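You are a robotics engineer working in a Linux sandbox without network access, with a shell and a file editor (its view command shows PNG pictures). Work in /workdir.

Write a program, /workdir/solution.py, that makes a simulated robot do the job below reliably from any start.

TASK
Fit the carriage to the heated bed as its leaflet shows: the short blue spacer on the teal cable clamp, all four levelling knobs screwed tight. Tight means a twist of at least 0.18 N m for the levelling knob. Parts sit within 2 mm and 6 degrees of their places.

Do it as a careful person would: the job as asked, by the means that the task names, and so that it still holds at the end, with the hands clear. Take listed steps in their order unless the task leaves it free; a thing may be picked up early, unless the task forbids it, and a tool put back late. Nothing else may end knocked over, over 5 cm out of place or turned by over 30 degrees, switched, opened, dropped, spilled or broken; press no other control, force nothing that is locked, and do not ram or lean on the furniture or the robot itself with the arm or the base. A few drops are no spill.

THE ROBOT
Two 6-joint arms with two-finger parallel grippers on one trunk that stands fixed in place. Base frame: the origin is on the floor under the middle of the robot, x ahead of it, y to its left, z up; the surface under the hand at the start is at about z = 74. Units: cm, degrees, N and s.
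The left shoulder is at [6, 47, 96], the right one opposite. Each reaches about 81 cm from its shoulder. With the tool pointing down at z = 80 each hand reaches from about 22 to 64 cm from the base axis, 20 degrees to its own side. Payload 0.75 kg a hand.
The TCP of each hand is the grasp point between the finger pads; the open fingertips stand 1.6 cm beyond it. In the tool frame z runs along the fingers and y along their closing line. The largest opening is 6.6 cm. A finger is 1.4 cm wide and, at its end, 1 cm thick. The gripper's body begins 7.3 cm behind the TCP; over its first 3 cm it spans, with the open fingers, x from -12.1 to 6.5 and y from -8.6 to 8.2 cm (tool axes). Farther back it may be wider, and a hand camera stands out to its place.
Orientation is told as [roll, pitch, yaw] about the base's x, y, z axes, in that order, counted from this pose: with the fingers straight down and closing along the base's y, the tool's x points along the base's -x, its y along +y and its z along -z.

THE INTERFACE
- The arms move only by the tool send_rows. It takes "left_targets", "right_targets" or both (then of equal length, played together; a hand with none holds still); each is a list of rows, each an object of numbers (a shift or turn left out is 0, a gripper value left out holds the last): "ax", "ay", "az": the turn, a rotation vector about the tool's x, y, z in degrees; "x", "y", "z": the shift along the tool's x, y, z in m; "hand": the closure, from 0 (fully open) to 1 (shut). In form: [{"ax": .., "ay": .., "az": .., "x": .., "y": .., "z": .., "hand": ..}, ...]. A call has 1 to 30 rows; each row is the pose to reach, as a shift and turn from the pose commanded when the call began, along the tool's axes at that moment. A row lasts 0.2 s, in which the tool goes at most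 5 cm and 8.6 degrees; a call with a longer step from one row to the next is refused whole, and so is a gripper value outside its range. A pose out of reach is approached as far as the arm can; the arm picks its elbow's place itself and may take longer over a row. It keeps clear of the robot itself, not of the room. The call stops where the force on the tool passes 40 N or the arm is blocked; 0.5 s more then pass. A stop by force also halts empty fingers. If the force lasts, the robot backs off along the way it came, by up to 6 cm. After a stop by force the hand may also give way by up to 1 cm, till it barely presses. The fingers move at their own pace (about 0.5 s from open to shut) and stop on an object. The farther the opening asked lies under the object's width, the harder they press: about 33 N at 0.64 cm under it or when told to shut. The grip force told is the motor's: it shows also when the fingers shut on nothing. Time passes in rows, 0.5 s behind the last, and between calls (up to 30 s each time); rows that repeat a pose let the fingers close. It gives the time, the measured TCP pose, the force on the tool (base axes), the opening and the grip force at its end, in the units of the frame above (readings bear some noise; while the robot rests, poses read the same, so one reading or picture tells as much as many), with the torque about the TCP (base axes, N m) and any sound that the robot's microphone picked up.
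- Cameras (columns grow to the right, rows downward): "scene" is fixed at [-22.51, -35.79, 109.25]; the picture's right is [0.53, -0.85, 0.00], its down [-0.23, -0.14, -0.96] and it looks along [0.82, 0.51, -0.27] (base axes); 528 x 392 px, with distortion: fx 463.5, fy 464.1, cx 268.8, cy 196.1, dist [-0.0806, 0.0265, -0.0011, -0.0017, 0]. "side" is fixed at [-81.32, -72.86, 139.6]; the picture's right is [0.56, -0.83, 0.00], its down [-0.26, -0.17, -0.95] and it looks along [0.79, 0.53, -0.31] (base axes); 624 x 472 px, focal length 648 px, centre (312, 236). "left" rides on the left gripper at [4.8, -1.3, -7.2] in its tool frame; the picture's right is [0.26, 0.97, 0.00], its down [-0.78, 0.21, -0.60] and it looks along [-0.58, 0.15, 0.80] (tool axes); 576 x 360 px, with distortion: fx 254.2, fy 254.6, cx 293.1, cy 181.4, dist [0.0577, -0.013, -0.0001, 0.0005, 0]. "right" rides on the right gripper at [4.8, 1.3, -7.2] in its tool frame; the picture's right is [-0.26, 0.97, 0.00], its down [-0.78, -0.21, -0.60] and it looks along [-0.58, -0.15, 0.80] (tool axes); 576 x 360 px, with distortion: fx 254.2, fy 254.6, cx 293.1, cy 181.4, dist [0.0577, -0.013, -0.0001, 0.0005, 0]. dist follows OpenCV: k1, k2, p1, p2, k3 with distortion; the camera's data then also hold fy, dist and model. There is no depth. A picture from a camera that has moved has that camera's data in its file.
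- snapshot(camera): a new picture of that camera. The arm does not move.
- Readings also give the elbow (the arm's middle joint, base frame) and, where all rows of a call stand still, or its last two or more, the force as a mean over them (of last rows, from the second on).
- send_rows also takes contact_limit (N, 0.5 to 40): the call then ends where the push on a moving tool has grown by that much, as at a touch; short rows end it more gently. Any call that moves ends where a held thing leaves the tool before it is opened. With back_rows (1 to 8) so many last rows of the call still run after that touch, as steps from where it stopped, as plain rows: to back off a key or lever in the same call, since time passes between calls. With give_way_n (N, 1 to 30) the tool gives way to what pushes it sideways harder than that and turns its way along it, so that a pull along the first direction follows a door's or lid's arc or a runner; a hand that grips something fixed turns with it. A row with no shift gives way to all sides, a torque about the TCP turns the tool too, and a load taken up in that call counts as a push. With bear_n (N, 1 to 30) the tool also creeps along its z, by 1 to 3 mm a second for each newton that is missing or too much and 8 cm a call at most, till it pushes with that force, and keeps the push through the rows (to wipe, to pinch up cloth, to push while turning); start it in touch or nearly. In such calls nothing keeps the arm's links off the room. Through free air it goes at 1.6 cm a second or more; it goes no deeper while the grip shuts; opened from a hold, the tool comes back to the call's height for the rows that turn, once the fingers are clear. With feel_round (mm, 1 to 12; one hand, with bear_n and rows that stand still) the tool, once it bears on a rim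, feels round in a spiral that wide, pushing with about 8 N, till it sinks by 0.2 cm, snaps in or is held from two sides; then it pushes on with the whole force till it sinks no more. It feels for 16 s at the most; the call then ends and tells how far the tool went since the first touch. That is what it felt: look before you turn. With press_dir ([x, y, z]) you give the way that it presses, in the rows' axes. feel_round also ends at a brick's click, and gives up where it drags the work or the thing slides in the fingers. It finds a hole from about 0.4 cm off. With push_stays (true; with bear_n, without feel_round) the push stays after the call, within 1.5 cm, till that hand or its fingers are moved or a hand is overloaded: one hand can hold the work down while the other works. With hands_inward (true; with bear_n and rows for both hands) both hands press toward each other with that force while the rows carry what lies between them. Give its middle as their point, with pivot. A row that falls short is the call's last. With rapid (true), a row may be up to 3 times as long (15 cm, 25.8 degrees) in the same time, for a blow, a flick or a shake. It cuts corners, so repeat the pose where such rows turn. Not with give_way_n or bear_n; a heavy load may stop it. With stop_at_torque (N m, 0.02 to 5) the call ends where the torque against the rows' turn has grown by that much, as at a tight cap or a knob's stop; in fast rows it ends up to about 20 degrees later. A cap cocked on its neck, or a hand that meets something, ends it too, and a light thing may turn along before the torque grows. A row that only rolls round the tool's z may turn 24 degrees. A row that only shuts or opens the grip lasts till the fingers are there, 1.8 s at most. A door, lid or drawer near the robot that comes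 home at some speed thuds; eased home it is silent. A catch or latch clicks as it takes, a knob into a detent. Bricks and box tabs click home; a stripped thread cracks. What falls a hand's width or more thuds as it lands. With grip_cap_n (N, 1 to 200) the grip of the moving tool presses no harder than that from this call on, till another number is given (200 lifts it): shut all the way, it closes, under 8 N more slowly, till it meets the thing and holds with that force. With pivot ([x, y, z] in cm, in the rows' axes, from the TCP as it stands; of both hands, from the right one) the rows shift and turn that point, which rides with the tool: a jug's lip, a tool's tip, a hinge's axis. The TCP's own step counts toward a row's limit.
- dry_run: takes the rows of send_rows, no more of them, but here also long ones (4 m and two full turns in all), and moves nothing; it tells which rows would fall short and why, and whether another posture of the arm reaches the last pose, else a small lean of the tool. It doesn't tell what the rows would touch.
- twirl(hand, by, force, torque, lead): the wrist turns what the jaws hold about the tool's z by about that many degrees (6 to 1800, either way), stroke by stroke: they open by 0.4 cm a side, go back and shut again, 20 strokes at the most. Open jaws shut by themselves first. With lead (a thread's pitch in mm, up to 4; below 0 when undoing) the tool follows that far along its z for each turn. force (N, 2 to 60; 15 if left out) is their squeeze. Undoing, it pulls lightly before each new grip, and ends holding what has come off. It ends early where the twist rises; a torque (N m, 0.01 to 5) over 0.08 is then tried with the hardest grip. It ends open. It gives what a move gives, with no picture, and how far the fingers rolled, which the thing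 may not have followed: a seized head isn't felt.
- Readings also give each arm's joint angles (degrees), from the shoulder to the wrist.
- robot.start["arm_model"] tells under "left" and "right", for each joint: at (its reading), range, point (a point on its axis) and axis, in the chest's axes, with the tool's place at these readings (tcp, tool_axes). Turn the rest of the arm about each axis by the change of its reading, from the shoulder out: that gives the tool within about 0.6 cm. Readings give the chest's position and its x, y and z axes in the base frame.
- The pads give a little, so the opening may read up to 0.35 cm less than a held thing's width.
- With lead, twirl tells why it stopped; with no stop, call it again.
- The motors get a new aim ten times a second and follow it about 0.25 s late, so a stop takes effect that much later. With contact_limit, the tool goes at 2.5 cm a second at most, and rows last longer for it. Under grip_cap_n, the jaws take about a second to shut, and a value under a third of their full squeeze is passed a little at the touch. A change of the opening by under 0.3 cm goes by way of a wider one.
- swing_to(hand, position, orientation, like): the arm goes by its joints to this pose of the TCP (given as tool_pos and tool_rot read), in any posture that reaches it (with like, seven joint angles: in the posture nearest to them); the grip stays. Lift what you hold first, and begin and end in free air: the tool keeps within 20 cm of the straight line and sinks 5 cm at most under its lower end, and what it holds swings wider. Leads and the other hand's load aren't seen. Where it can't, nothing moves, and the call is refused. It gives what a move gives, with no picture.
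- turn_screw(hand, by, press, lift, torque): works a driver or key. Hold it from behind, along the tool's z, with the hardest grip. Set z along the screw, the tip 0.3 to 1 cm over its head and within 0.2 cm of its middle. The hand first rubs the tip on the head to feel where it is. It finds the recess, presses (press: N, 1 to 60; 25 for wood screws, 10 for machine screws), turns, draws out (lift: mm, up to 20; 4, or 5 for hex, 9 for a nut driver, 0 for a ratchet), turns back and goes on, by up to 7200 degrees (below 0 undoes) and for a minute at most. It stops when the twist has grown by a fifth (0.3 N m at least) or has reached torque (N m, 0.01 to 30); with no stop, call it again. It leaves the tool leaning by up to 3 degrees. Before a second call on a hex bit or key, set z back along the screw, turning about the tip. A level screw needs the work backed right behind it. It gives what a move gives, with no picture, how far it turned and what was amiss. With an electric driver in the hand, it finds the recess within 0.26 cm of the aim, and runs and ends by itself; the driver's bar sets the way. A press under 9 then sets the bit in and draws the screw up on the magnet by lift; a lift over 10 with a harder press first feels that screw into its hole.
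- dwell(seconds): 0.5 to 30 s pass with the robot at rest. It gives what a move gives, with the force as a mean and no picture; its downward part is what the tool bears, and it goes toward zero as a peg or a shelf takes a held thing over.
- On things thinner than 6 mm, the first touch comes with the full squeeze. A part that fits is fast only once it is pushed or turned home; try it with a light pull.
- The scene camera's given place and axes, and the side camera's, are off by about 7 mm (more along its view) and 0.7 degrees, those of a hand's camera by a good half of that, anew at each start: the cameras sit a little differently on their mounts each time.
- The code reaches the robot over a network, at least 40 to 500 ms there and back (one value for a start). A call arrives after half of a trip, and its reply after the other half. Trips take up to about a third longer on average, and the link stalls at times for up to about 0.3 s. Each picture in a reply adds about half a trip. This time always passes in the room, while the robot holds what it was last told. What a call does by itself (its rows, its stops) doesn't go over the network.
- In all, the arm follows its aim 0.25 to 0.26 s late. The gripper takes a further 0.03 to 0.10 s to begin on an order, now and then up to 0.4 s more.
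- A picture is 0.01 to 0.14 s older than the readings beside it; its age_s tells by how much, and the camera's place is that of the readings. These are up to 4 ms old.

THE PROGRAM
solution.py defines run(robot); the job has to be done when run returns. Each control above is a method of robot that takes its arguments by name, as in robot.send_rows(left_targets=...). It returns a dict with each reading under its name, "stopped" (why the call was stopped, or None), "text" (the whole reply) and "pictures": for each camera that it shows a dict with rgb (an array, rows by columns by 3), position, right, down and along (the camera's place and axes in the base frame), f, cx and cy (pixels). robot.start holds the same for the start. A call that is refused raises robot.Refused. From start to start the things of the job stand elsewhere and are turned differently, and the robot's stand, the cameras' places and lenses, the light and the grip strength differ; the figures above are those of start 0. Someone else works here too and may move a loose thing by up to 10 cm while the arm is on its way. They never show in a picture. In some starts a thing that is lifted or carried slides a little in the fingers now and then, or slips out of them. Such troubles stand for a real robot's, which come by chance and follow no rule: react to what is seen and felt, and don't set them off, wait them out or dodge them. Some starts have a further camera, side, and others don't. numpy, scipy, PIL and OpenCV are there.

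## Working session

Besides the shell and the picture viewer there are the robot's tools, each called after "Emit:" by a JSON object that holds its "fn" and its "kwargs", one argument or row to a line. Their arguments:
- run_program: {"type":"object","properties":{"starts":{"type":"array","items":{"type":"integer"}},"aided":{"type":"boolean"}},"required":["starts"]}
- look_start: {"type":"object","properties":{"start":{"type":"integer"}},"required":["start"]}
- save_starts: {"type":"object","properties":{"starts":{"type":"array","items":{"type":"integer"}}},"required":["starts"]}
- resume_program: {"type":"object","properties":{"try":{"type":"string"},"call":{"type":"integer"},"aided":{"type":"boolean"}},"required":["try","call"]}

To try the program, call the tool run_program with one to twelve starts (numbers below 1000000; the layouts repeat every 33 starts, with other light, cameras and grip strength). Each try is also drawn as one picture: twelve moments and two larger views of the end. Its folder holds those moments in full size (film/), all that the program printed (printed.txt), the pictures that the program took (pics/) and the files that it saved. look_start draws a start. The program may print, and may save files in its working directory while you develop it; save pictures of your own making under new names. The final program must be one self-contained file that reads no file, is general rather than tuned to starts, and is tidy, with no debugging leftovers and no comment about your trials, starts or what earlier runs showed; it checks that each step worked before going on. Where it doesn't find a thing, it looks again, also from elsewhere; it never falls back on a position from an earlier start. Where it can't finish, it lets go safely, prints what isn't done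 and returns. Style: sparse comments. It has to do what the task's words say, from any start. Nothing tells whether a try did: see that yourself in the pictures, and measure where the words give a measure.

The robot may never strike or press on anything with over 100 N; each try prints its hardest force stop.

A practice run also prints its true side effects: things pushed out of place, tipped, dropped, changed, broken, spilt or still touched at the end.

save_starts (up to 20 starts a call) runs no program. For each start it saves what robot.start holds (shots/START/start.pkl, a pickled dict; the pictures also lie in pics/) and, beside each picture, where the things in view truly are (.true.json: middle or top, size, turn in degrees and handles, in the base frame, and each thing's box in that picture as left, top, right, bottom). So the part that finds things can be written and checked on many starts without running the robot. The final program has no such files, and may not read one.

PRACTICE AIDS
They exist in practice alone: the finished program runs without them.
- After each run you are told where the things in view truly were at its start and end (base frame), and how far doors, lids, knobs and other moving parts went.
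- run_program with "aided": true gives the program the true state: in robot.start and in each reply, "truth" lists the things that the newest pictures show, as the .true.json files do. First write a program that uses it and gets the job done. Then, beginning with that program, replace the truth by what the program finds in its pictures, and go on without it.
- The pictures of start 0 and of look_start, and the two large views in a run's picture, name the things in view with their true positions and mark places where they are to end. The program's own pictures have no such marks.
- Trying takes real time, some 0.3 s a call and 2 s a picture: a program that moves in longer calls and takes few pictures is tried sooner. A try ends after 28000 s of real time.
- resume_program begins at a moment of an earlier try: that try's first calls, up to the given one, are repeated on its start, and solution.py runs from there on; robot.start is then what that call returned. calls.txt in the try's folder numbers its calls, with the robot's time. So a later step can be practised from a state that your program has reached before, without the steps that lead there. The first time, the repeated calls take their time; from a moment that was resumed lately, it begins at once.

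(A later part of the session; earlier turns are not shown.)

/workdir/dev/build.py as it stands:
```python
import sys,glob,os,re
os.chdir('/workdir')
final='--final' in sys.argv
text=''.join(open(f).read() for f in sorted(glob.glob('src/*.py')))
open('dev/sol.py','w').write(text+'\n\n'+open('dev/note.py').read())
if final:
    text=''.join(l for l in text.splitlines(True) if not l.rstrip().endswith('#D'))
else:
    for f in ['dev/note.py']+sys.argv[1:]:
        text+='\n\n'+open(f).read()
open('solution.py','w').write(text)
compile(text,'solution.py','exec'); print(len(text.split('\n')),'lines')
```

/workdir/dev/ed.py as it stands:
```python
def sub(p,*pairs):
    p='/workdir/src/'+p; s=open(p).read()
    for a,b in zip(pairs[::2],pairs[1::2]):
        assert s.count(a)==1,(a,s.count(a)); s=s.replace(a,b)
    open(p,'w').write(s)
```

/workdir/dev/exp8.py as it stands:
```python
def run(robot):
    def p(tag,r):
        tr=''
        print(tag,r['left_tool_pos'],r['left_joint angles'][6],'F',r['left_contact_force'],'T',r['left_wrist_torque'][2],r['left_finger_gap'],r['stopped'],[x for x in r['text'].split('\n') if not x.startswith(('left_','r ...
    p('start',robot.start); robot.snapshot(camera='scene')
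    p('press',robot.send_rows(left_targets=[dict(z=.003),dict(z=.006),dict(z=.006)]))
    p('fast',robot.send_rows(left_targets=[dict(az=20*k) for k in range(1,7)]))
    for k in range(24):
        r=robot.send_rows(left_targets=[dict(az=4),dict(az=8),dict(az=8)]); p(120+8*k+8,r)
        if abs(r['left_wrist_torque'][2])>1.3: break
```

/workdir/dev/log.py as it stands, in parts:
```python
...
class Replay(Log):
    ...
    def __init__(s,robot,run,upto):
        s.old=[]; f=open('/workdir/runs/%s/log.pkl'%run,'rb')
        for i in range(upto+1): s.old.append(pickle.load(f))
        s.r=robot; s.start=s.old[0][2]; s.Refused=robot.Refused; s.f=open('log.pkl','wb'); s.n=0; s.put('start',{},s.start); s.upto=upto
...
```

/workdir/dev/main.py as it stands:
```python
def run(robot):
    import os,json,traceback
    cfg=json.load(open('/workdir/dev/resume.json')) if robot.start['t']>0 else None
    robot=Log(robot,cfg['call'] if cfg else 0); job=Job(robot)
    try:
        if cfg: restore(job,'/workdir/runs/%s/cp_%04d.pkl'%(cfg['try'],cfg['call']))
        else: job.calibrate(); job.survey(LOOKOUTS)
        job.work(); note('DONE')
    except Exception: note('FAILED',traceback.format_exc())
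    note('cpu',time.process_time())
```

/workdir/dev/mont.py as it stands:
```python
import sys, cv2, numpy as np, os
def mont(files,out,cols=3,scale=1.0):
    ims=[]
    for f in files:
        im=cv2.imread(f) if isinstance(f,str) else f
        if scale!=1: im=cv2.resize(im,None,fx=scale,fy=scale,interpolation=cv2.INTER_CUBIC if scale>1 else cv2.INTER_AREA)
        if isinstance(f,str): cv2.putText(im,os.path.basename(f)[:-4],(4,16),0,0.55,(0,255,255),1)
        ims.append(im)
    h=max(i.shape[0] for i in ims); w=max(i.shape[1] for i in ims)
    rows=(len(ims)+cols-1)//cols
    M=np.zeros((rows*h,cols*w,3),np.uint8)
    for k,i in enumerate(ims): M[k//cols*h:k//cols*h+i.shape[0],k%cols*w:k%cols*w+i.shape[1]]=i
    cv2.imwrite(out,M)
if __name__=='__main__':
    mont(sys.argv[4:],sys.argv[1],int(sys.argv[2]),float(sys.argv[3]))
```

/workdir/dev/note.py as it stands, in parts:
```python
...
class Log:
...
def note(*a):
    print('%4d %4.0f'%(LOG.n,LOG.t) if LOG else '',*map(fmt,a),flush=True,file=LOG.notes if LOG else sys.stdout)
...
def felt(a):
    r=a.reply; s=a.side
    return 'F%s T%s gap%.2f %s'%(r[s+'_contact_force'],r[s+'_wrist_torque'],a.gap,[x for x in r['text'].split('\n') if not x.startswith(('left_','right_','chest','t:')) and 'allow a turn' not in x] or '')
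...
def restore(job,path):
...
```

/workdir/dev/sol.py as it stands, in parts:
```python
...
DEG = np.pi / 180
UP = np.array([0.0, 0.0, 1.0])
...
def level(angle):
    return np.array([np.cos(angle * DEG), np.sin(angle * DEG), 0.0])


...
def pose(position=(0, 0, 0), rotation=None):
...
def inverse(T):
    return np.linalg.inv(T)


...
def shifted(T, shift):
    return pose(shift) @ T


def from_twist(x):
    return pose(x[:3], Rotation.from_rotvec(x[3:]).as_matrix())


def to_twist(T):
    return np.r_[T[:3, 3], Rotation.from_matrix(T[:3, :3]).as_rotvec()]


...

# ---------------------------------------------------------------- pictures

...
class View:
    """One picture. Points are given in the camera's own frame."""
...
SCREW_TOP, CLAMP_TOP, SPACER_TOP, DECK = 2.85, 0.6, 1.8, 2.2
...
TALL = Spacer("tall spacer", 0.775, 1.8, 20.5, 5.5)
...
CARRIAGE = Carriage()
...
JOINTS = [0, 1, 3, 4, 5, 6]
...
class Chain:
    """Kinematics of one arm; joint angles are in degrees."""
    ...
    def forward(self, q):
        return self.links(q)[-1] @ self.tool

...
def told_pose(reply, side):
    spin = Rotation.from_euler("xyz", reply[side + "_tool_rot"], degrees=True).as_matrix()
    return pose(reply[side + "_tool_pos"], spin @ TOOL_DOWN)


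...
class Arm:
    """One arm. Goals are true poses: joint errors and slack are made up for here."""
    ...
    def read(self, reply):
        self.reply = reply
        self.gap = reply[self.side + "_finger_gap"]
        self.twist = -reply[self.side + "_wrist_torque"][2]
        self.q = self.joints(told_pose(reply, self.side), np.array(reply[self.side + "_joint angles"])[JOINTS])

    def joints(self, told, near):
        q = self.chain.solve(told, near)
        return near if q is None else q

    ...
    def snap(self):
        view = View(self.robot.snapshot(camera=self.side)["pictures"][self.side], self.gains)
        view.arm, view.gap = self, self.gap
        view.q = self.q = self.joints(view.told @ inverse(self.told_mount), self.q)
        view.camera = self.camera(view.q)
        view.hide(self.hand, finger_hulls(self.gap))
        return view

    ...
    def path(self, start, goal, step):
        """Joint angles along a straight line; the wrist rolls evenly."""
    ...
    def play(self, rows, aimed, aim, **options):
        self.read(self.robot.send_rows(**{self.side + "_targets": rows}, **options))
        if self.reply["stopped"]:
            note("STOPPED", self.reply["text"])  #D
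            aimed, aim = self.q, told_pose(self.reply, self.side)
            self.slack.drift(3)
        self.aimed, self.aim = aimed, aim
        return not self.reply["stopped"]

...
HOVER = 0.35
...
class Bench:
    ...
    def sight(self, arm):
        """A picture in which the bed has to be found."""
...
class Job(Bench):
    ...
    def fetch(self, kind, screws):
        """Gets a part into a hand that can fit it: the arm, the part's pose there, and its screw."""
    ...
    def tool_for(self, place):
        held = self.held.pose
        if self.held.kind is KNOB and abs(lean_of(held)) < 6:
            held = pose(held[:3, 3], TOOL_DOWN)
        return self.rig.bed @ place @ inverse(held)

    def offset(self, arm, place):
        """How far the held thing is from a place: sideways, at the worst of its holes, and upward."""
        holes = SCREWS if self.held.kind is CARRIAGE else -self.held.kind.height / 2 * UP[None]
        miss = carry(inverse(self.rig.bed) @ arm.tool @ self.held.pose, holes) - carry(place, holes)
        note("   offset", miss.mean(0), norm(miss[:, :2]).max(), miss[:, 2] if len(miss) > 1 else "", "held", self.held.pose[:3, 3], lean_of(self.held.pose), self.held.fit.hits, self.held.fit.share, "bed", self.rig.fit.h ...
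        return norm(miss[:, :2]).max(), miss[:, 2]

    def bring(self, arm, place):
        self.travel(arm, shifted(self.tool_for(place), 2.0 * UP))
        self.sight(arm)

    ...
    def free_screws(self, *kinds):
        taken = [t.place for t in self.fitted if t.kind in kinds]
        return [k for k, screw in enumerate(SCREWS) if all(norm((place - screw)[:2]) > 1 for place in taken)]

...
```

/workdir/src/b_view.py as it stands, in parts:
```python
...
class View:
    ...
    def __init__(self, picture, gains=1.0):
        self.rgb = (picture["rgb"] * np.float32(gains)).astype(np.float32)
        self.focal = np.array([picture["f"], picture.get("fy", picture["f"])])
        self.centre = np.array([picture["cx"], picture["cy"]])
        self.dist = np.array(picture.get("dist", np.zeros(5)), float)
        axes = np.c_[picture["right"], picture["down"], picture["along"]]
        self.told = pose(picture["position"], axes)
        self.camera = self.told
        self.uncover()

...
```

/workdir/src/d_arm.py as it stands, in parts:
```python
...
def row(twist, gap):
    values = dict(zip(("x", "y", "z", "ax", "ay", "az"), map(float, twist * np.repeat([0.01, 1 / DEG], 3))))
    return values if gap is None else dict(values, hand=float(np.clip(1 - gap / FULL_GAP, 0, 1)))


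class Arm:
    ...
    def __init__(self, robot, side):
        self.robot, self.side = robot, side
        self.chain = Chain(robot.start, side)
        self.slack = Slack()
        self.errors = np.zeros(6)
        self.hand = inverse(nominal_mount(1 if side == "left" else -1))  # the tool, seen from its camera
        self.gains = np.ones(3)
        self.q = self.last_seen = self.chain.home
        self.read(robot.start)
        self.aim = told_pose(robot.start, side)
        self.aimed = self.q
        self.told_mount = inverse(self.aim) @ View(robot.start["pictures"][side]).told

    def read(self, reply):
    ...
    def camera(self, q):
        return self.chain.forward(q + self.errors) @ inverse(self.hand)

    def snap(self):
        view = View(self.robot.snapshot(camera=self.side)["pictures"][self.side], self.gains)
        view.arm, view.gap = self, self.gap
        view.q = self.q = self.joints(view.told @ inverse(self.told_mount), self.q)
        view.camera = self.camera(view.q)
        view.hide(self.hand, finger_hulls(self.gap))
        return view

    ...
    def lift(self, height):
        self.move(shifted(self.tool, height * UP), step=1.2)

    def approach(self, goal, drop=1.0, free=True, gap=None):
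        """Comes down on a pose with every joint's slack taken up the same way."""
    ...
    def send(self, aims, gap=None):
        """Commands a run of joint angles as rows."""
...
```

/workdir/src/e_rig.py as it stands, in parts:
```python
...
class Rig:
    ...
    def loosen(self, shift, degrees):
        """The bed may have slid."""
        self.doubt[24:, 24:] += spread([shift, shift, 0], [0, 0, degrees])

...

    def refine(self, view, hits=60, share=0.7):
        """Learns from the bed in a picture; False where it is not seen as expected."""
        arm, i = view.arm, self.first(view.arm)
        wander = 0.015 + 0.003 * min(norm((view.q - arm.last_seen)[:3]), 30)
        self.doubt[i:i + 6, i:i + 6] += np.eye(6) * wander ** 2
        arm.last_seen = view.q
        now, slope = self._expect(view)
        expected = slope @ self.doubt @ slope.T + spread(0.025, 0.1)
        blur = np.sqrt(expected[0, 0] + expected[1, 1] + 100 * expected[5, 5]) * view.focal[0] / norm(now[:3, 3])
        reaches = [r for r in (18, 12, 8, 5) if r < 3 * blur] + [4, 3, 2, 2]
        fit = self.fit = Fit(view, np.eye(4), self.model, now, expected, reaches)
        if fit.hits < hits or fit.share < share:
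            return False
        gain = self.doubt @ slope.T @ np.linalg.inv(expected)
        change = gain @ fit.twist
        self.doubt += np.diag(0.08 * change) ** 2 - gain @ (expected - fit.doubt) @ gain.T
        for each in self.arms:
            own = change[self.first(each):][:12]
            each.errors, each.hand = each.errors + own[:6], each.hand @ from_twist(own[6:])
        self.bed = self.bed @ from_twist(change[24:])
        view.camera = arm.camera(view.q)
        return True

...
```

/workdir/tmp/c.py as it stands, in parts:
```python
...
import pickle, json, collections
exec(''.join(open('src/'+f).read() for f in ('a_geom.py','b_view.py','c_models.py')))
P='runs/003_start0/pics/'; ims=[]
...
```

View /workdir/runs/017_start7/film.png

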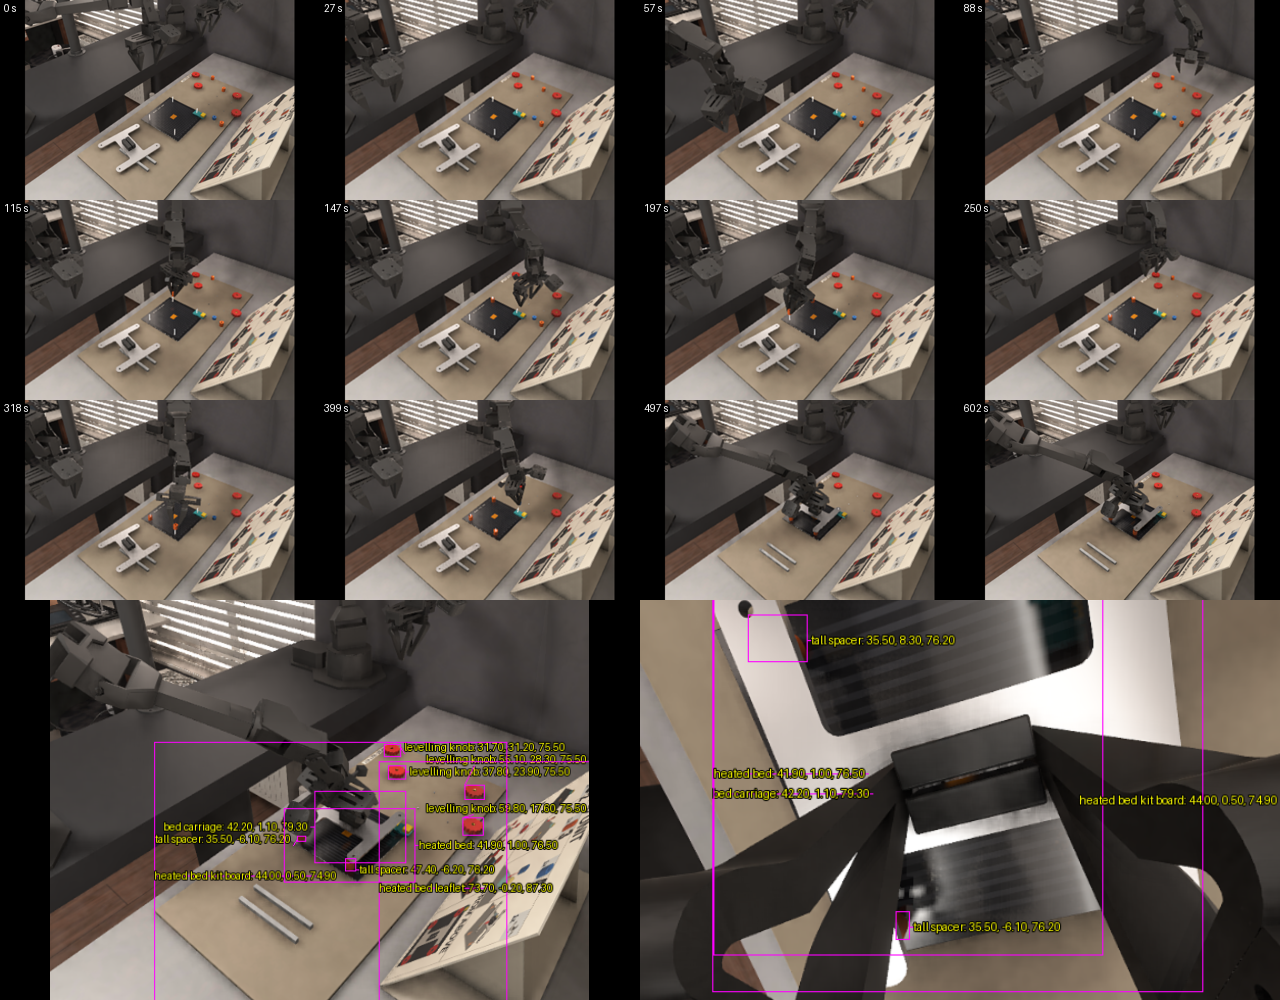

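```bash
cd /workdir; cat dev/ana.py; sed -n 1,60p dev/replay.py; python3 dev/build.py dev/main.py; cat > tmp/creep.py <<'E'
import sys,pickle; sys.path.insert(0,'dev')
from sol import *
import types
def load(p):
    f=open(p,'rb');o=[]
    while 1:
        try:o.append(pickle.load(f))
        except EOFError: return o
L=load('runs/%s/log.pkl'%sys.argv[1]); a,b=int(sys.argv[2]),int(sys.argv[3])
rob=types.SimpleNamespace(start=L[0][2]); arms={s:Arm(rob,s) for s in('left','right')}
for i,(n,kw,r) in enumerate(L):
    if n=='send_rows':
        s='left' if 'left_targets' in kw else 'right'; A=arms[s]
        rw=kw[s+'_targets'][-1]; tw=np.array([rw[k] for k in('x','y','z','ax','ay','az')])/np.repeat([0.01,1/DEG],3)
        A.aim=A.aim@from_twist(tw); A.aimed=A.joints(A.aim,A.aimed); A.read(r)
        if r['stopped']: A.aim=told_pose(r,s); A.aimed=A.q
        if a<=i<=b: print(i,'%.1f'%r['t'],s,len(kw[s+'_targets']),'q',A.q,'lead',A.aimed-A.q,'pos',A.chain.forward(A.q)[:3,3])
    elif n=='snapshot':
        s=kw['camera']; A=arms[s]; v=View(r['pictures'][s]); q=A.joints(v.told@inverse(A.told_mount),A.q)
        if a<=i<=b: print(i,'   snap',r.get('t'),'dq',q-A.q,'dpos',A.chain.forward(q)[:3,3]-A.chain.forward(A.q)[:3,3])
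E
python3 tmp/creep.py 017_start7 234 252;  python3 tmp/creep.py 017_start7 52 68
```

```text
import numpy as np, cv2, pickle, sys
from scipy.spatial.transform import Rotation as Rot
np.set_printoptions(suppress=True,precision=2,linewidth=200)
sys.path.insert(0,'/workdir/dev')
from mont import mont
R0=np.diag([-1.,1.,-1.])
def rpy2R(r): return Rot.from_euler('xyz',r,degrees=True).as_matrix()@R0
def R2rpy(R): return Rot.from_matrix(R@R0).as_euler('xyz',degrees=True)
def load(run):
    out=[]
    with open(run+'/log.pkl','rb') as f:
        while True:
            try: out.append(pickle.load(f))
            except EOFError: return out
def shots(run):
    last=None; out=[]
    for i,(n,kw,r) in enumerate(load(run)):
        if 'left_tool_pos' in r: last=r
        if n=='snapshot':
            c=kw['camera']; out.append(dict(i=i,cam=c,pic=r['pictures'][c],read=last,truth=r.get('truth')))
    return out
def camT(p):
    T=np.eye(4); R=np.c_[p['right'],p['down'],p['along']]; u,_,v=np.linalg.svd(R); T[:3,:3]=u@v; T[:3,3]=p['position']; return T
def proj(p,T,X):
    Y=(np.asarray(X,float)-T[:3,3])@T[:3,:3]
    x=Y[...,0]/Y[...,2]; y=Y[...,1]/Y[...,2]; k1,k2,p1,p2,k3=p.get('dist',np.zeros(5)); r=x*x+y*y; g=1+r*(k1+r*(k2+r*k3))
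    return np.stack([p['f']*(x*g+2*p1*x*y+p2*(r+2*x*x))+p['cx'],p.get('fy',p['f'])*(y*g+p1*(r+2*y*y)+2*p2*x*y)+p['cy']],-1)
def ray(p,T,uv):
    K=np.array([[p['f'],0,p['cx']],[0,p.get('fy',p['f']),p['cy']],[0,0,1]])
    n=cv2.undistortPoints(np.asarray(uv,float).reshape(-1,1,2),K,np.asarray(p.get('dist',np.zeros(5)),float)).reshape(-1,2)
    return np.c_[n,np.ones(len(n))]@T[:3,:3].T
def hit(p,T,uv,z):
    d=ray(p,T,uv); return T[:3,3]+d*((z-T[2,3])/d[:,2])[:,None]
def bump(T,x):
    U=T.copy(); U[:3,:3]=Rot.from_rotvec(x[3:6]).as_matrix()@T[:3,:3]; U[:3,3]+=x[:3]; return U
class Kin:
    def __init__(s,start,side):
        m=start['arm_model'][side]; k=[0,1,3,4,5,6]
        s.q0=np.array(m['at'])[k]; s.pt=np.array(m['point'])[k]; s.ax=np.array(m['axis'])[k]; s.ax/=np.linalg.norm(s.ax,axis=1)[:,None]
        s.T0=np.eye(4); u,_,v=np.linalg.svd(np.array(m['tool_axes']).T); s.T0[:3,:3]=u@v; s.T0[:3,3]=m['tcp']
        s.base=np.array(start['chest position'])
    def fk(s,q,jac=False):
        T=np.eye(4); T[:3,3]=s.base; A=[];P=[]
        for a,p,d in zip(s.ax,s.pt,np.radians(q-s.q0)):
            A.append(T[:3,:3]@a); P.append(T[:3,:3]@p+T[:3,3])
            E=np.eye(4); E[:3,:3]=Rot.from_rotvec(a*d).as_matrix(); E[:3,3]=p-E[:3,:3]@p; T=T@E
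        T=T@s.T0
        if not jac: return T
        A=np.array(A); P=np.array(P)
        return T,np.r_[np.cross(A,T[:3,3]-P).T,A.T]
    def ik(s,p,R,q):
        q=np.array(q,float)
        for _ in range(20):
            T,J=s.fk(q,True); e=np.r_[p-T[:3,3],Rot.from_matrix(R@T[:3,:3].T).as_rotvec()]
            q+=np.degrees(np.linalg.solve(J,e))
            if np.abs(e).max()<1e-6: break
        return q
def q6(r,side): return np.array(r[side+'_joint angles'])[[0,1,3,4,5,6]]
def cmds(run,side):
    L=load(run); st=L[0][2]; p=np.array(st[side+'_tool_pos']); R=rpy2R(st[side+'_tool_rot'])
    for n,kw,r in L[1:]:
        if side+'_targets' in kw:
            w=kw[side+'_targets'][-1]; p=p+R@(100*np.array([w.get(k,0) for k in 'xyz'])); R=R@Rot.from_rotvec([w.get(k,0) for k in ('ax','ay','az')],degrees=True).as_matrix()
        yield n,kw,r,p,R
import sys; sys.path.insert(0,'/workdir/dev')
from sol import *
import pickle, time
from ana import load
from mont import mont
np.set_printoptions(suppress=True,precision=2,linewidth=200)
class Fake:
    Refused=Exception
    def __init__(s,start): s.start=start; s.pic=start['pictures']
    def snapshot(s,camera): return {'pictures':s.pic}
def views(run):
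    L=load(run); rb=Fake(L[0][2]); rig=Rig(rb)
    for i,(n,kw,r) in enumerate(L[1:]):
        if 'left_tool_pos' in r:
            for a in rig.arms: a.read(r)
        if n=='snapshot' and kw['camera'] in('left','right'):
            a=getattr(rig,kw['camera']); rb.pic=r['pictures']; q=a.q.copy(); v=a.snap(); v.n=i+1; v.truth=r.get('truth'); v.dq=v.q-q; v.age=rb.pic[a.side]['age_s']
            yield rig,v
def draw(v,fit=None,k=0,scale=2,T=None,crop=None):
    im=cv2.resize(np.uint8(np.clip(v.rgb,0,255))[:,:,::-1],None,fx=scale,fy=scale,interpolation=cv2.INTER_CUBIC).copy()
    if fit is not None:
        pts,found,normal,good=fit.marks[k]
        uv=v.project(carry(fit.pose if T is None else T,pts)); e=np.abs(((found-uv)*normal).sum(1))
        for u,g,x in zip(uv,good,e):
            cv2.circle(im,tuple(np.int32((u+.5)*scale)),1,(0,255,0) if g and x<1 else (255,0,255) if g else (255,0,0),-1)
    if crop is not None:
        c,r=crop; x,y=np.int32(np.array(c)*scale); r*=scale
        im=cv2.copyMakeBorder(im,r,r,r,r,0)[y:y+2*r,x:x+2*r]
    return im
def calibrated(run,upto=20,verbose=False):
    done=set(); V=[]; first=[]
    for rig,v in views(run):
        a=v.arm
        if v.n<upto:
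            if a.side not in done: rig.adjust_camera(v); done.add(a.side); ok=rig.locate(v)
            else: ok=rig.refine(v)
            first.append(v)
        elif first:
            rig.relearn(first); first=[]
        V.append(v)
    for v in V: v.camera=v.arm.camera(v.q)
    if verbose: print([(i,v.n,v.arm.side[0]) for i,v in enumerate(V)],rig.bed[:3,3],heading(rig.bed[:3,0]),[a.errors for a in rig.arms])
    return rig,V
1785 lines
234    snap None dq [ 0.22  0.38 -0.7  -0.05  0.3   0.32] dpos [-0.07  0.27 -0.02]
235 458.4 right 13 q [ 46.94  48.04  65.84  21.8   52.61 124.4 ] lead [ 0.15  0.62  0.24 -0.21 -0.45  0.37] pos [41.9   0.01 81.11]
236    snap None dq [ 0.19  0.3  -0.66  0.07  0.33  0.27] dpos [-0.07  0.27  0.05]
237 461.9 right 13 q [ 47.22  47.53  66.28  21.55  51.87 124.74] lead [ 0.06  0.82 -0.05 -0.11  0.02  0.31] pos [41.85  0.2  81.41]
238    snap None dq [ 0.22  0.28 -0.71 -0.09  0.41  0.4 ] dpos [-0.08  0.27  0.08]
239 465.3 right 13 q [ 47.18  47.81  65.98  21.34  52.53 125.03] lead [ 0.09  0.56  0.16  0.06 -0.52  0.05] pos [41.79  0.07 81.23]
240    snap None dq [ 0.22  0.33 -0.72  0.03  0.35  0.36] dpos [-0.08  0.29  0.05]
241 468.7 right 13 q [ 47.23  47.53  66.2   21.46  52.05 124.92] lead [ 0.04  0.76 -0.05  0.   -0.16  0.11] pos [41.83  0.19 81.44]
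242    snap None dq [ 0.18  0.31 -0.71  0.06  0.33  0.23] dpos [-0.05  0.28  0.07]
243 472.1 right 13 q [ 47.06  47.72  65.89  21.53  52.11 124.66] lead [ 0.2   0.59  0.18 -0.07 -0.16  0.35] pos [42.02  0.17 81.42]
244    snap None dq [ 0.18  0.33 -0.73  0.05  0.43  0.24] dpos [-0.07  0.26  0.06]
245 475.5 right 13 q [ 47.16  47.7   66.04  21.54  51.96 124.71] lead [ 0.16  0.58  0.07 -0.15  0.01  0.43] pos [41.93  0.21 81.37]
246    snap None dq [ 0.19  0.31 -0.65 -0.03  0.24  0.42] dpos [-0.04  0.26  0.03]
247 478.9 right 13 q [ 47.29  47.45  66.29  21.53  51.94 124.74] lead [ 0.05  0.8  -0.22 -0.19  0.1   0.46] pos [41.78  0.24 81.48]
248    snap None dq [ 0.23  0.25 -0.64 -0.04  0.36  0.41] dpos [-0.1   0.27  0.07]
249 482.3 right 13 q [ 47.19  47.64  65.98  21.55  52.47 124.87] lead [ 0.13  0.67 -0.03 -0.26 -0.32  0.41] pos [41.79  0.17 81.43]
250    snap None dq [ 0.19  0.24 -0.61  0.03  0.3   0.32] dpos [-0.07  0.26  0.08]
251 483.9 right 4 q [ 47.2   46.6   64.29  20.6   55.75 126.52] lead [ 0.19 -2.12 -0.34  0.18 -0.23 -0.06] pos [41.79  0.16 83.15]
252 485.5 right 5 q [ 47.24  47.12  65.4   20.88  53.26 125.27] lead [ 0.11  0.62  0.39  0.14 -0.5   0.06] pos [41.93  0.23 82.18]
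52 115.2 left 13 q [ 52.61  37.95  83.9   -0.9   57.36 131.04] lead [ 0.1   0.69  0.42  0.77 -0.34 -0.09] pos [35.93  8.3  80.21]
53    snap None dq [ 0.03  0.12 -0.24 -0.08  0.11  0.06] dpos [ 0.05 -0.07  0.01]
54 118.6 left 13 q [ 52.52  38.25  83.78  -0.06  57.22 130.61] lead [ 0.18  0.38  0.6   0.46 -0.4   0.06] pos [35.82  8.17 80.  ]
55    snap None dq [ 0.08  0.15 -0.22 -0.16  0.03  0.24] dpos [ 0.04 -0.08 -0.03]
56 121.0 left 8 q [ 52.58  38.38  83.9    0.05  56.63 130.71] lead [ 0.11  1.3   0.72  0.37 -1.11 -0.1 ] pos [35.81  8.04 79.84]
57    snap None dq [ 0.06  0.1  -0.21 -0.13  0.09  0.14] dpos [ 0.03 -0.07  0.01]
58 124.5 left 13 q [ 52.56  38.01  83.92  -0.11  56.96 130.48] lead [ 0.09  0.49  0.58  0.75 -0.39 -0.04] pos [35.84  8.1  80.14]
59    snap None dq [ 0.05  0.09 -0.15 -0.09  0.02  0.14] dpos [ 0.03 -0.06 -0.01]
60 127.9 left 13 q [ 52.67  38.03  83.72  -0.37  57.2  130.83] lead [ 0.04  0.53  0.65  0.93 -0.42 -0.24] pos [35.85  8.06 80.22]
61    snap None dq [ 0.04  0.03 -0.09 -0.06 -0.02  0.07] dpos [ 0.02 -0.05  0.01]
62 131.3 left 13 q [ 52.54  38.06  83.86   0.05  56.99 130.47] lead [ 0.15  0.47  0.58  0.66 -0.27  0.  ] pos [35.83  8.07 80.13]
63    snap None dq [ 0.02  0.17 -0.3  -0.12  0.14  0.13] dpos [ 0.06 -0.06 -0.02]
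64 134.8 left 13 q [ 52.46  38.01  83.98   0.39  56.94 130.41] lead [ 0.15  0.43  0.67  0.55 -0.47 -0.14] pos [35.78  8.09 80.12]
65    snap None dq [ 0.04  0.19 -0.33 -0.13  0.13  0.17] dpos [ 0.07 -0.08 -0.01]
66 137.2 left 8 q [ 52.48  39.08  84.25   0.56  55.6  130.42] lead [ 0.13  0.57  0.68  0.42 -0.64 -0.23] pos [35.72  8.06 79.09]
67    snap None dq [ 0.08  0.18 -0.26 -0.16  0.    0.16] dpos [ 0.05 -0.1  -0.04]
68 138.4 left 2 q [ 52.51  39.13  84.23   0.47  55.64 130.51] lead [ 0.05 -0.5  -0.04  0.42 -0.13 -0.12] pos [35.71  8.07 79.06]
```

```bash
cd /workdir; cat > tmp/mount.py <<'E'
import sys,pickle; sys.path.insert(0,'dev')
from sol import *
from ana import load
L=load('runs/%s'%sys.argv[1]); last=L[0][2]
for s in('left','right'):
    M0=inverse(told_pose(L[0][2],s))@View(L[0][2]['pictures'][s]).told
    print(s,M0[:3,3]); k=0
    for i,(n,kw,r) in enumerate(L):
        if 'left_tool_pos' in r: last=r
        if n=='snapshot' and kw['camera']==s:
            M=inverse(told_pose(last,s))@View(r['pictures'][s]).told; k+=1
            d=to_twist(M@inverse(M0))
            if k%4==1: print(i,M[:3,3],d[:3],d[3:]/DEG,last[s+'_tool_pos'],last[s+'_tool_rot'])
print(L[2][2].keys(), L[2][2]['pictures'].keys()); print({k:v for k,v in list(L[2][2]['pictures'].values())[0].items() if k!='rgb'})
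E
python3 tmp/mount.py 017_start7
```

```text
left [ 4.76 -1.29 -7.25]
3 [ 4.79 -1.23 -7.25] [0.05 0.06 0.01] [ 0.04  0.13 -0.09] [37.52, 10.67, 95.31] [0.1, -0.3, -49.3]
28 [ 4.81 -1.24 -7.23] [0.05 0.04 0.03] [0.05 0.07 0.  ] [24.72, 33.74, 92.6] [2.0, -0.8, -38.4]
36 [ 4.79 -1.24 -7.21] [0.05 0.04 0.05] [ 0.07  0.16 -0.  ] [25.75, 16.18, 92.26] [2.4, 0.1, -59.9]
48 [ 4.86 -1.22 -7.24] [0.11 0.05 0.02] [ 0.13  0.11 -0.  ] [48.01, 28.78, 80.57] [-1.5, 1.4, -122.2]
57 [ 4.83 -1.33 -7.25] [ 0.06 -0.05 -0.01] [ 0.09 -0.07 -0.01] [35.81, 8.04, 79.84] [-0.8, 0.7, 78.2]
65 [ 4.84 -1.37 -7.23] [ 0.07 -0.08  0.01] [ 0.08 -0.07 -0.06] [35.78, 8.09, 80.12] [-0.6, 0.9, 78.2]
76 [ 4.77 -1.21 -7.24] [0.03 0.07 0.03] [ 0.08  0.17 -0.03] [55.18, 15.54, 81.84] [0.9, 1.5, -65.9]
87 [ 4.82 -1.22 -7.24] [0.08 0.07 0.02] [ 0.05  0.14 -0.08] [35.64, -6.38, 79.96] [1.3, -21.6, -102.2]
95 [ 4.85 -1.21 -7.24] [0.11 0.07 0.02] [ 0.1   0.19 -0.05] [35.55, -6.36, 80.09] [1.0, -22.2, -102.3]
103 [ 4.84 -1.21 -7.26] [0.1  0.07 0.  ] [ 0.08  0.2  -0.05] [35.6, -6.38, 80.16] [0.6, -22.0, -102.1]
111 [ 4.86 -1.22 -7.24] [0.12 0.07 0.02] [ 0.06  0.12 -0.09] [35.61, -6.34, 80.08] [0.6, -21.8, -102.1]
119 [ 4.83 -1.22 -7.24] [0.09 0.07 0.02] [ 0.04  0.19 -0.05] [35.51, -6.45, 80.24] [0.8, -22.4, -102.3]
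127 [ 4.82 -1.23 -7.25] [0.07 0.05 0.01] [0.14 0.1  0.  ] [35.43, -6.13, 78.74] [0.3, -21.7, -102.3]
143 [ 4.8  -1.28 -7.22] [0.06 0.04 0.04] [-0.07  0.13 -0.17] [39.29, 33.56, 79.44] [0.4, -31.7, -17.7]
157 [ 4.8  -1.23 -7.18] [0.05 0.06 0.08] [ 0.02  0.17 -0.01] [47.2, -6.21, 80.01] [1.9, -30.4, -63.5]
165 [ 4.8  -1.22 -7.23] [0.05 0.05 0.03] [0.13 0.1  0.02] [47.16, -6.24, 79.99] [1.9, -30.8, -63.1]
173 [ 4.81 -1.21 -7.21] [0.06 0.08 0.05] [ 0.03  0.16 -0.03] [47.16, -6.34, 79.99] [1.7, -31.0, -63.3]
181 [ 4.8  -1.22 -7.21] [0.06 0.06 0.05] [0.05 0.19 0.02] [47.27, -6.16, 80.26] [1.9, -31.6, -62.7]
193 [ 4.76 -1.29 -7.27] [-0.    0.   -0.02] [ 0.05  0.05 -0.07] [48.84, 9.52, 81.92] [2.2, -0.4, 5.9]
205 [ 4.76 -1.35 -7.24] [-0.   -0.05  0.01] [-0.01  0.03 -0.04] [47.87, 8.14, 81.94] [2.0, -17.8, 17.9]
213 [ 4.74 -1.32 -7.23] [-0.02 -0.04  0.03] [0.05 0.06 0.04] [47.81, 8.0, 79.43] [1.9, -17.5, 17.8]
right [ 4.73  1.41 -7.32]
13 [ 4.68  1.31 -7.31] [-0.05 -0.12  0.  ] [ 0.1  -0.02  0.05] [35.39, -8.0, 95.48] [0.1, -0.3, 52.9]
21 [ 4.68  1.3  -7.33] [-0.06 -0.13 -0.02] [ 0.1  -0.09  0.07] [25.0, -15.09, 92.82] [3.4, -1.5, 59.0]
224 [ 4.75  1.45 -7.31] [0.02 0.03 0.  ] [0.08 0.02 0.  ] [31.92, -20.15, 88.77] [2.9, 2.4, -6.4]
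236 [ 4.99  1.36 -7.26] [ 0.27 -0.07  0.06] [0.15 0.11 0.03] [41.9, 0.01, 81.11] [-2.0, 22.9, -89.2]
244 [ 4.99  1.36 -7.26] [ 0.27 -0.07  0.06] [ 0.19  0.07 -0.02] [42.02, 0.17, 81.42] [-1.3, 23.2, -89.1]
253 [ 5.01  1.36 -7.29] [ 0.29 -0.07  0.03] [0.09 0.11 0.05] [41.93, 0.23, 82.18] [-1.2, 22.9, -88.8]
268 [ 4.68  1.28 -7.34] [-0.06 -0.14 -0.03] [ 0.05 -0.1  -0.01] [36.07, -6.17, 88.27] [3.5, 0.0, 54.7]
279 [ 5.    1.35 -7.27] [ 0.28 -0.08  0.05] [ 0.18  0.09 -0.01] [41.9, 0.21, 82.13] [-1.4, 22.9, -89.4]
289 [ 4.98  1.37 -7.26] [ 0.25 -0.06  0.06] [0.14 0.05 0.03] [42.16, 0.33, 81.02] [-1.5, 22.7, -89.5]
297 [ 5.01  1.35 -7.26] [ 0.29 -0.09  0.06] [ 0.21  0.09 -0.  ] [42.03, 0.41, 81.68] [-1.6, 22.8, -89.4]
306 [ 4.98  1.36 -7.28] [ 0.26 -0.07  0.04] [0.14 0.09 0.02] [42.21, 0.59, 81.26] [-1.2, 23.0, -89.1]
314 [ 5.01  1.36 -7.27] [ 0.29 -0.07  0.05] [0.13 0.1  0.05] [42.29, 0.5, 81.18] [0.6, 25.2, -89.6]
dict_keys(['stopped', 'text', 't', 'left_tool_pos', 'left_tool_rot', 'left_contact_force', 'left_mean force', 'left_wrist_torque', 'left_finger_gap', 'left_gripper_force', 'left_joint angles', 'left_elbow', 'right_tool_pos', 'right_tool_rot', 'right_contact_force', 'right_mean force', 'right_wrist_torque', 'right_finger_gap', 'right_gripper_force', 'right_joint angles', 'right_elbow', "left joints allow a turn about the tool's z of", 'chest position', 'chest axes', 'truth', 'pictures']) dict_keys([])Traceback (most recent call last):
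  File "/workdir/tmp/mount.py", line 14, in <module>
    print(L[2][2].keys(), L[2][2]['pictures'].keys()); print({k:v for k,v in list(L[2][2]['pictures'].values())[0].items() if k!='rgb'})
                                                                             ~~~~~~~~~~~~~~~~~~~~~~~~~~~~~~~~~~^^^
IndexError: list index out of range
```

```bash
cd /workdir; cat > tmp/mount2.py <<'E'
import sys,pickle; sys.path.insert(0,'dev')
from sol import *
from ana import load
for run in sys.argv[1:]:
  L=load('runs/%s'%run); last=L[0][2]
  for s in('left','right'):
    C=Chain(L[0][2],s); A=[];B=[];Rs=[];E=[]
    for i,(n,kw,r) in enumerate(L):
        if 'left_tool_pos' in r: last=r
        if n=='snapshot' and kw['camera']==s:
            F=C.forward(np.array(last[s+'_joint angles'])[JOINTS]); T=told_pose(last,s); V=View(r['pictures'][s]).told
            A.append(T[:3,3]-F[:3,3]); B.append(V[:3,3]-F[:3,3]); Rs.append(np.c_[F[:3,:3],np.eye(3)]); E.append(V[:3,3]-T[:3,3])
    for nm,Y in(('tool-fk',A),('cam-fk',B),('cam-tool',E)):
        M=np.concatenate(Rs); y=np.concatenate(Y); x=np.linalg.lstsq(M,y,rcond=None)[0]
        print(run,s,len(A),nm,'toolframe',x[:3],'base',x[3:],'res %.3f'%(y-M@x).std())
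E
python3 tmp/mount2.py 017_start7 017_start0 017_start25
```

```text
017_start7 left 82 tool-fk toolframe [-0.01 -0.   -0.04] base [-0.02 -0.   -0.05] res 0.031
017_start7 left 82 cam-fk toolframe [ 4.82 -1.28 -7.26] base [ 0.04 -0.01 -0.03] res 0.028
017_start7 left 82 cam-tool toolframe [ 4.83 -1.28 -7.22] base [ 0.07 -0.01  0.02] res 0.018
017_start7 right 48 tool-fk toolframe [ 0.01  0.   -0.05] base [-0.03  0.02 -0.07] res 0.028
017_start7 right 48 cam-fk toolframe [ 4.84  1.28 -7.29] base [0.05 0.16 0.02] res 0.027
017_start7 right 48 cam-tool toolframe [ 4.83  1.28 -7.23] base [0.08 0.14 0.09] res 0.016
017_start0 left 50 tool-fk toolframe [-0.    0.01 -0.04] base [-0.01 -0.02 -0.03] res 0.032
017_start0 left 50 cam-fk toolframe [ 4.83 -1.27 -7.28] base [-0.09  0.02 -0.03] res 0.030
017_start0 left 50 cam-tool toolframe [ 4.83 -1.28 -7.24] base [-0.08  0.04 -0.  ] res 0.017
017_start0 right 7 tool-fk toolframe [ 0.04  0.   -0.41] base [ 0.03 -0.   -0.42] res 0.017
017_start0 right 7 cam-fk toolframe [ 4.84  1.25 -8.31] base [-0.15 -0.14 -0.97] res 0.014
017_start0 right 7 cam-tool toolframe [ 4.8   1.25 -7.9 ] base [-0.17 -0.14 -0.54] res 0.010
017_start25 left 43 tool-fk toolframe [ 0.   -0.    0.22] base [ 0.02 -0.    0.21] res 0.029
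017_start25 left 43 cam-fk toolframe [ 4.91 -1.3  -6.94] base [ 0.   -0.07  0.24] res 0.026
017_start25 left 43 cam-tool toolframe [ 4.91 -1.3  -7.16] base [-0.02 -0.07  0.03] res 0.018
017_start25 right 7 tool-fk toolframe [ 0.01 -0.04  0.14] base [0.02 0.03 0.15] res 0.021
017_start25 right 7 cam-fk toolframe [ 4.86  1.24 -7.86] base [ 0.17 -0.05 -0.53] res 0.024
017_start25 right 7 cam-tool toolframe [ 4.85  1.28 -8.01] base [ 0.15 -0.08 -0.67] res 0.012
```

```bash
cd /workdir; cat dev/ed.py; head -40 runs/017_start7/calls.txt | tail -8 | cut -c1-150; python3 - <<'E'
import sys; sys.path.insert(0,'dev')
from ed import sub
sub('d_arm.py','''        self.told_mount = inverse(self.aim) @ View(robot.start["pictures"][side]).told
''','','''        view.arm, view.gap = self, self.gap
        view.q = self.q = self.joints(view.told @ inverse(self.told_mount), self.q)
        view.camera = self.camera(view.q)
''','''        view.arm, view.gap, view.q, view.camera = self, self.gap, self.q, self.camera(self.q)
''')
sub('b_view.py','''        axes = np.c_[picture["right"], picture["down"], picture["along"]]
        self.told = pose(picture["position"], axes)
        self.camera = self.told
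''','')
sub('e_rig.py','hits=60, share=0.7','hits=32, share=0.7')
E
cat > dev/exp_seek.py <<'E'
def wiggle(arm, depth, amp):
    q = arm.q + arm.errors
    down = arm.joints(shifted(arm.tool, -depth * UP), q) - q
    t = np.linspace(0, 1, 27)
    r = amp * np.minimum(1, t * 1.5 + .2) * (t < 1)
    w = np.zeros((27, 6)); w[:, 3] = r * np.cos(t * 2 * np.pi * 4.3); w[:, 4] = r * np.sin(t * 2 * np.pi * 4.3)
    aims = np.r_[arm.aimed + np.outer(np.linspace(0, 1, 5)[1:], down), arm.aimed + down + w]
    arm.send(aims)
def feel(arm, width, force):
    d = arm.aim[:3, :3].T @ -UP
    before = arm.q
    arm.read(arm.robot.send_rows(**{arm.side + '_targets': [row(np.zeros(6), None)] * 3}, bear_n=force, feel_round=width, press_dir=[float(x) for x in d]))
    note('FEEL', arm.reply['stopped'], felt(arm))
    arm.aim = told_pose(arm.reply, arm.side); arm.aimed = arm.q
def run(robot):
    import json,traceback
    cfg=json.load(open('/workdir/dev/resume.json'))
    robot=Log(robot,cfg['call']); job=Job(robot); rng=np.random.default_rng(1)
    try:
        restore(job,'/workdir/runs/%s/cp_%04d.pkl'%(cfg['try'],cfg['call']))
        kind=[TALL,CARRIAGE][cfg['call']>200]
        arm,place,screw=job.fetch(kind,[k for k in job.free_screws(TALL) if k])
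        if kind is CARRIAGE: place=shifted(place,(SCREW_TOP-SPACER_TOP)*UP)
        job.bring(arm,place)
        for k in range(3):
            arm.approach(shifted(job.tool_for(place),HOVER*UP)); job.sight(arm); job.offset(arm,place)
        for k,mode in enumerate('wwwwwwffff'):
            off=0.15*level(k*100)
            arm.approach(shifted(job.tool_for(place),HOVER*UP+off)); job.sight(arm); note('TRIAL',mode,arm.aimed-arm.q); a,h=job.offset(arm,place)
            if mode=='w': wiggle(arm,h.mean()+0.3,[1.0,1.8][k%2])
            else: feel(arm,3,4)
            job.rig.loosen(0.2,1); job.sight(arm); job.offset(arm,place); note(' lead',arm.aimed-arm.q)
            arm.lift(3.5); job.sight(arm)
    except Exception: note('FAILED',traceback.format_exc())
E
python3 dev/build.py dev/exp_seek.py; echo '{"try":"017_start7","call":71}' > dev/resume.json
```

```text
def sub(p,*pairs):
    p='/workdir/src/'+p; s=open(p).read()
    for a,b in zip(pairs[::2],pairs[1::2]):
        assert s.count(a)==1,(a,s.count(a)); s=s.replace(a,b)
    open(p,'w').write(s)
33 71.3 s send_rows
34 71.4 s snapshot
35 74.6 s send_rows
36 74.6 s snapshot
37 80.9 s send_rows
38 81.0 s snapshot
39 85.8 s send_rows
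40 87.6 s send_rows
1803 lines
```

Emit:
{"fn": "resume_program", "kwargs": {
  "try": "017_start7",
  "call": 71,
  "aided": true
}}

```text
start 7: the program ran to its end; ended at 331 s after 86 calls; force stops 0; side effects: hb spacer2 is still touched; picture: runs/018_start7/film.png
truly, at the start (base frame, cm): tall spacer middle [48.2, 29.0, 75.7], turned -141.0 degrees; tall spacer middle [39.5, 34.3, 75.7], turned -125.0 degrees; tall spacer middle [58.1, 8.5, 75.7], turned -60.0 degrees; short spacer middle [54.2, 10.0, 75.4], turned 114.0 degrees; bed carriage middle [39.2, -21.1, 76.9], turned -101.0 degrees; levelling knob middle [31.7, 31.2, 75.5], turned 163.0 degrees; levelling knob middle [37.8, 23.9, 75.5], turned -111.0 degrees; levelling knob middle [59.8, 17.6, 75.5], turned 100.0 degrees; levelling knob middle [55.1, 28.3, 75.5], turned -177.0 degrees; heated bed middle [41.9, 0.5, 76.5], turned -90.0 degrees; heated bed kit board middle [44.0, 0.5, 74.9], turned -90.0 degrees; heated bed leaflet middle [73.7, -0.2, 87.3], turned -89.0 degrees
truly, at the end (base frame, cm): tall spacer middle [35.5, 9.9, 76.2], turned 52.0 degrees; tall spacer middle [39.5, 34.3, 75.7], turned -125.0 degrees; tall spacer middle [33.9, -4.5, 78.5], turned -121.0 degrees; short spacer middle [54.2, 10.0, 75.4], turned 114.0 degrees; bed carriage middle [39.2, -21.1, 76.9], turned -101.0 degrees; levelling knob middle [31.7, 31.2, 75.5], turned 163.0 degrees; levelling knob middle [37.8, 23.9, 75.5], turned -111.0 degrees; levelling knob middle [59.8, 17.6, 75.5], turned 100.0 degrees; levelling knob middle [55.1, 28.3, 75.5], turned -177.0 degrees; heated bed middle [41.0, 2.0, 76.5], turned -96.0 degrees; heated bed kit board middle [44.0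, 0.5, 74.9], turned -90.0 degrees; heated bed leaflet middle [73.7, -0.2, 87.3], turned -89.0 degrees
```

```bash
cd /workdir; cat > dev/n.sh <<'E'
#!/bin/bash
# compact view of notes
f=/workdir/runs/$1/notes.txt; [ -f $f ] || f=/workdir/runs/$1/printed.txt
sed 's/\. / /g; s/\.\]/]/g; s/  */ /g; s/\[ /[/g; s/ \]/]/g; s/TRUE/T/g; s/, /,/g; s/\b0\.\([0-9]\)/.\1/g; s/tall spacer/tall/g; s/levelling knob/knob/g; s/,76.5\] y\(-*[0-9]*\) t0/]\1/' $f
E
bash dev/n.sh 018_start7 | sed 's/held \[[^]]*\] [-0-9.]* [0-9]* [0-9.]* bed//' | cut -c1-330
```

```text
 76 152 inspect tall <[58.23 8.31 75.94] z[-.03 0 1] y0> [.99 .59 .56 .31 .4 .58 .58] T [58.1,8.5,75.7] y-60 t0
 76 152 plan tall 5.42 left <[.39 -0 1.22] z[-.44 0 -.9] y147>
 79 161 hover tall [-.04 -.07 0] 62 .89 lean 26.00 left
 80 165 at [-.01 -.04 .02] F[-1.3,.8,3.0] T[.05,.15,.01] gap3.14 
 83 168 picked <[.4 0 1.19] z[-.44 -0 -.9] y147> <[.37 .01 1.32] z[-.42 0 -.91] y180> 26 .87 F[-.8,.4,-5.3] T[-.16,-.11,.02] gap1.48 
 83 168 destination 3.32 <[-6 -7.2 3.75] z[0 0 1] y-100> 2
 87 176 offset [.13 .01 .36] .13  120 .96 F [1.3 -1.7 3.5] T [35.7,-6.6,79.4] y-129 t2 T [41.9,.5]-90
 89 179 offset [-.02 .12 .11] .12  119 .93 F [-2.7 5.1 2.5] T [35.6,-6.5,79.2] y-130 t1 T [41.9,.5]-90
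 91 182 offset [.07 -.02 .33] .07  114 .93 F [-1.4 1.7 3] T [35.6,-6.7,79.4] y-130 t1 T [41.9,.5]-90
 93 186 TRIAL w [.17 .22 .94 .69 -.54 -.1]
 93 186 offset [.26 -.09 .45] .27  110 .92 F [2.4 -2.2 3.5] T [35.9,-6.7,79.5] y-129 t1 T [41.9,.5]-90
 96 194 offset [.17 -.23 -.05] .29  115 .95 F [-3.5 6.1 6.3] T [35.8,-6.8,79.0] y-129 t1 T [41.9,.5]-90
 96 194 lead [.19 .61 .51 -0 -.11 -.41]
 100 199 TRIAL w [.2 .39 .52 .69 -.48 .03]
 100 199 offset [-.01 .25 .38] .25  123 .95 F [1 -2.1 3.6] T [35.6,-6.4,79.5] y-130 t1 T [41.9,.5]-90
 103 206 offset [-.09 -.09 -.49] .13  116 .97 F [-1.3 1.2 4.4] T [35.4,-6.5,78.6] y-129 t1 T [41.8,.6]-90
 103 206 lead [-.03 .26 .37 .47 -.23 -.27]
 107 212 TRIAL w [.24 .42 .37 .39 -.11 .09]
 107 212 offset [-.04 -.11 .36] .11  111 .93 F [2.4 -2 3.1] T [35.3,-6.4,79.4] y-130 t1 T [41.7,.8]-91
 110 219 offset [-.12 -.09 -.62] .15  115 .97 F [-6.5 10.3 2.5] T [35.1,-6.2,78.5] y-130 t2 T [41.7,.8]-91
 110 219 lead [.14 .27 .23 .53 -.33 -.31]
 114 224 TRIAL w [.11 .67 -.07 .77 .04 .07]
 114 224 offset [.07 -.06 .34] .10  113 .93 F [-.9 .4 2.2] T [35.2,-6.1,79.5] y-120 t1 T [41.6,.9]-92
 117 232 offset [-.14 -.08 -.55] .16  115 .97 F [1.2 -2.4 3.1] T [35.0,-6.2,78.6] y-119 t2 T [41.6,.8]-91
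 117 232 lead [.14 .21 .3 .03 -.25 -.09]
 121 238 TRIAL w [.11 .75 -.01 .56 .09 .23]
 121 238 offset [.11 .03 .47] .11  112 .91 F [2 -2.5 3.5] T [35.1,-6.0,79.6] y-120 t1 T [41.5,.9]-92
 124 245 offset [.16 -.29 -.1] .33  110 .92 F [-2.4 2.5 7.2] T [35.1,-6.2,79.0] y-119 t1 T [41.5,.9]-92
 124 245 lead [.18 .66 .39 -.24 -.05 .02]
 128 250 TRIAL w [.25 .41 .67 .53 -.44 .13]
 128 250 offset [-.02 .03 .43] .04  118 .95 F [2.5 -1.9 3.5] T [35.0,-5.9,79.6] y-120 t1 T [41.5,.9]-92
 131 258 offset [-.08 -.11 -.73] .13  118 .99 F [.9 -1.5 3.6] T [34.8,-5.9,78.4] y-119 t1 T [41.4,1.0]-92
 131 258 lead [.18 .09 .34 .05 -.07 -.02]
 133 260 sight first 70 .67
 135 263 TRIAL f [.21 .31 .62 .57 -.5 .13]
 135 263 offset [-.09 -.13 .27] .16  113 .96 F [.6 .1 2.7] T [34.5,-5.5,79.4] y-121 t1 T [41.3,1.2]-94
 136 270 FEEL stopped in row 3 (left hand): it sank and bears again,or is held from two sides; the commanded pose is now the measured one F[-1.1,1.3,1.0] T[-.11,-.23,.04] gap1.48 ['the left tool went since the first touch: [.01,.0,-2.25]','stopped in row 3 (left hand): it sank and bears again,or is held from two sides; the comma
 137 270 offset [-.05 -.19 -2.93] .20  101 .94 F [-1.1 1.3 1] T [34.5,-5.6,76.2] y-121 t1 T [41.3,1.2]-93
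 137 270 lead [0 0 0 0 0 0]
 141 275 TRIAL f [.12 1.03 .14 .08 .1 .18]
 141 275 offset [.09 -.28 .85] .30  107 .96 F [2.2 -2.5 3.4] T [34.6,-5.7,80.0] y-121 t1 T [41.3,1.2]-94
 142 288 FEEL stopped in row 3 (left hand): it sank and bears again,or is held from two sides; the commanded pose is now the measured one F[-1.7,1.2,-.4] T[-.05,-.14,.06] gap1.48 ['the left tool went since the first touch: [-.26,.18,-2.83]','stopped in row 3 (left hand): it sank and bears again,or is held from two sides; the com
 143 288 offset [-.11 -.13 -2.92] .17  102 .91 F [-1.7 1.2 -.4] T [34.4,-5.5,76.2] y-120 t1 T [41.3,1.2]-94
 143 288 lead [0 0 0 0 0 0]
 147 293 TRIAL f [.13 .86 .14 .25 -.36 -.05]
 147 293 offset [-.13 .17 .48] .21  119 .94 F [-2.5 3.1 2.8] T [34.4,-5.1,79.6] y-121 t1 T [41.2,1.3]-94
 148 303 FEEL stopped in row 3 (left hand): it sank and bears again,or is held from two sides; the commanded pose is now the measured one F[-3.0,4.7,.4] T[-.11,-.19,.08] gap1.48 ['the left tool went since the first touch: [-.1,-.34,-.94]','stopped in row 3 (left hand): it sank and bears again,or is held from two sides; the comma
 149 303 offset [-.11 -.19 -1.02] .22  115 .97 F [-3 4.7 .4] T [34.3,-5.5,78.1] y-121 t2 T [41.2,1.3]-94
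 149 303 lead [0 0 0 0 0 0]
 153 308 TRIAL f [.14 1.13 -.16 -0 .24 .33]
 153 308 offset [-.15 -.11 .62] .19  111 .96 F [1.3 -.1 2.4] T [34.3,-5.4,79.8] y-121 t1 T [41.2,1.3]-94
 154 329 FEEL None F[7.7,-14.3,5.5] T[.01,.05,-.12] gap1.48 ['the left tool went since the first touch: [.07,.29,-.01]']
 155 329 offset [-.04 -.17 -2.94] .17  105 .95 F [7.7 -14.3 5.5] T [34.4,-5.2,76.2] y-121 t0 T [41.3,1.5]-94
 155 329 lead [0 0 0 0 0 0]
 157 330 sight first 29 .23
```

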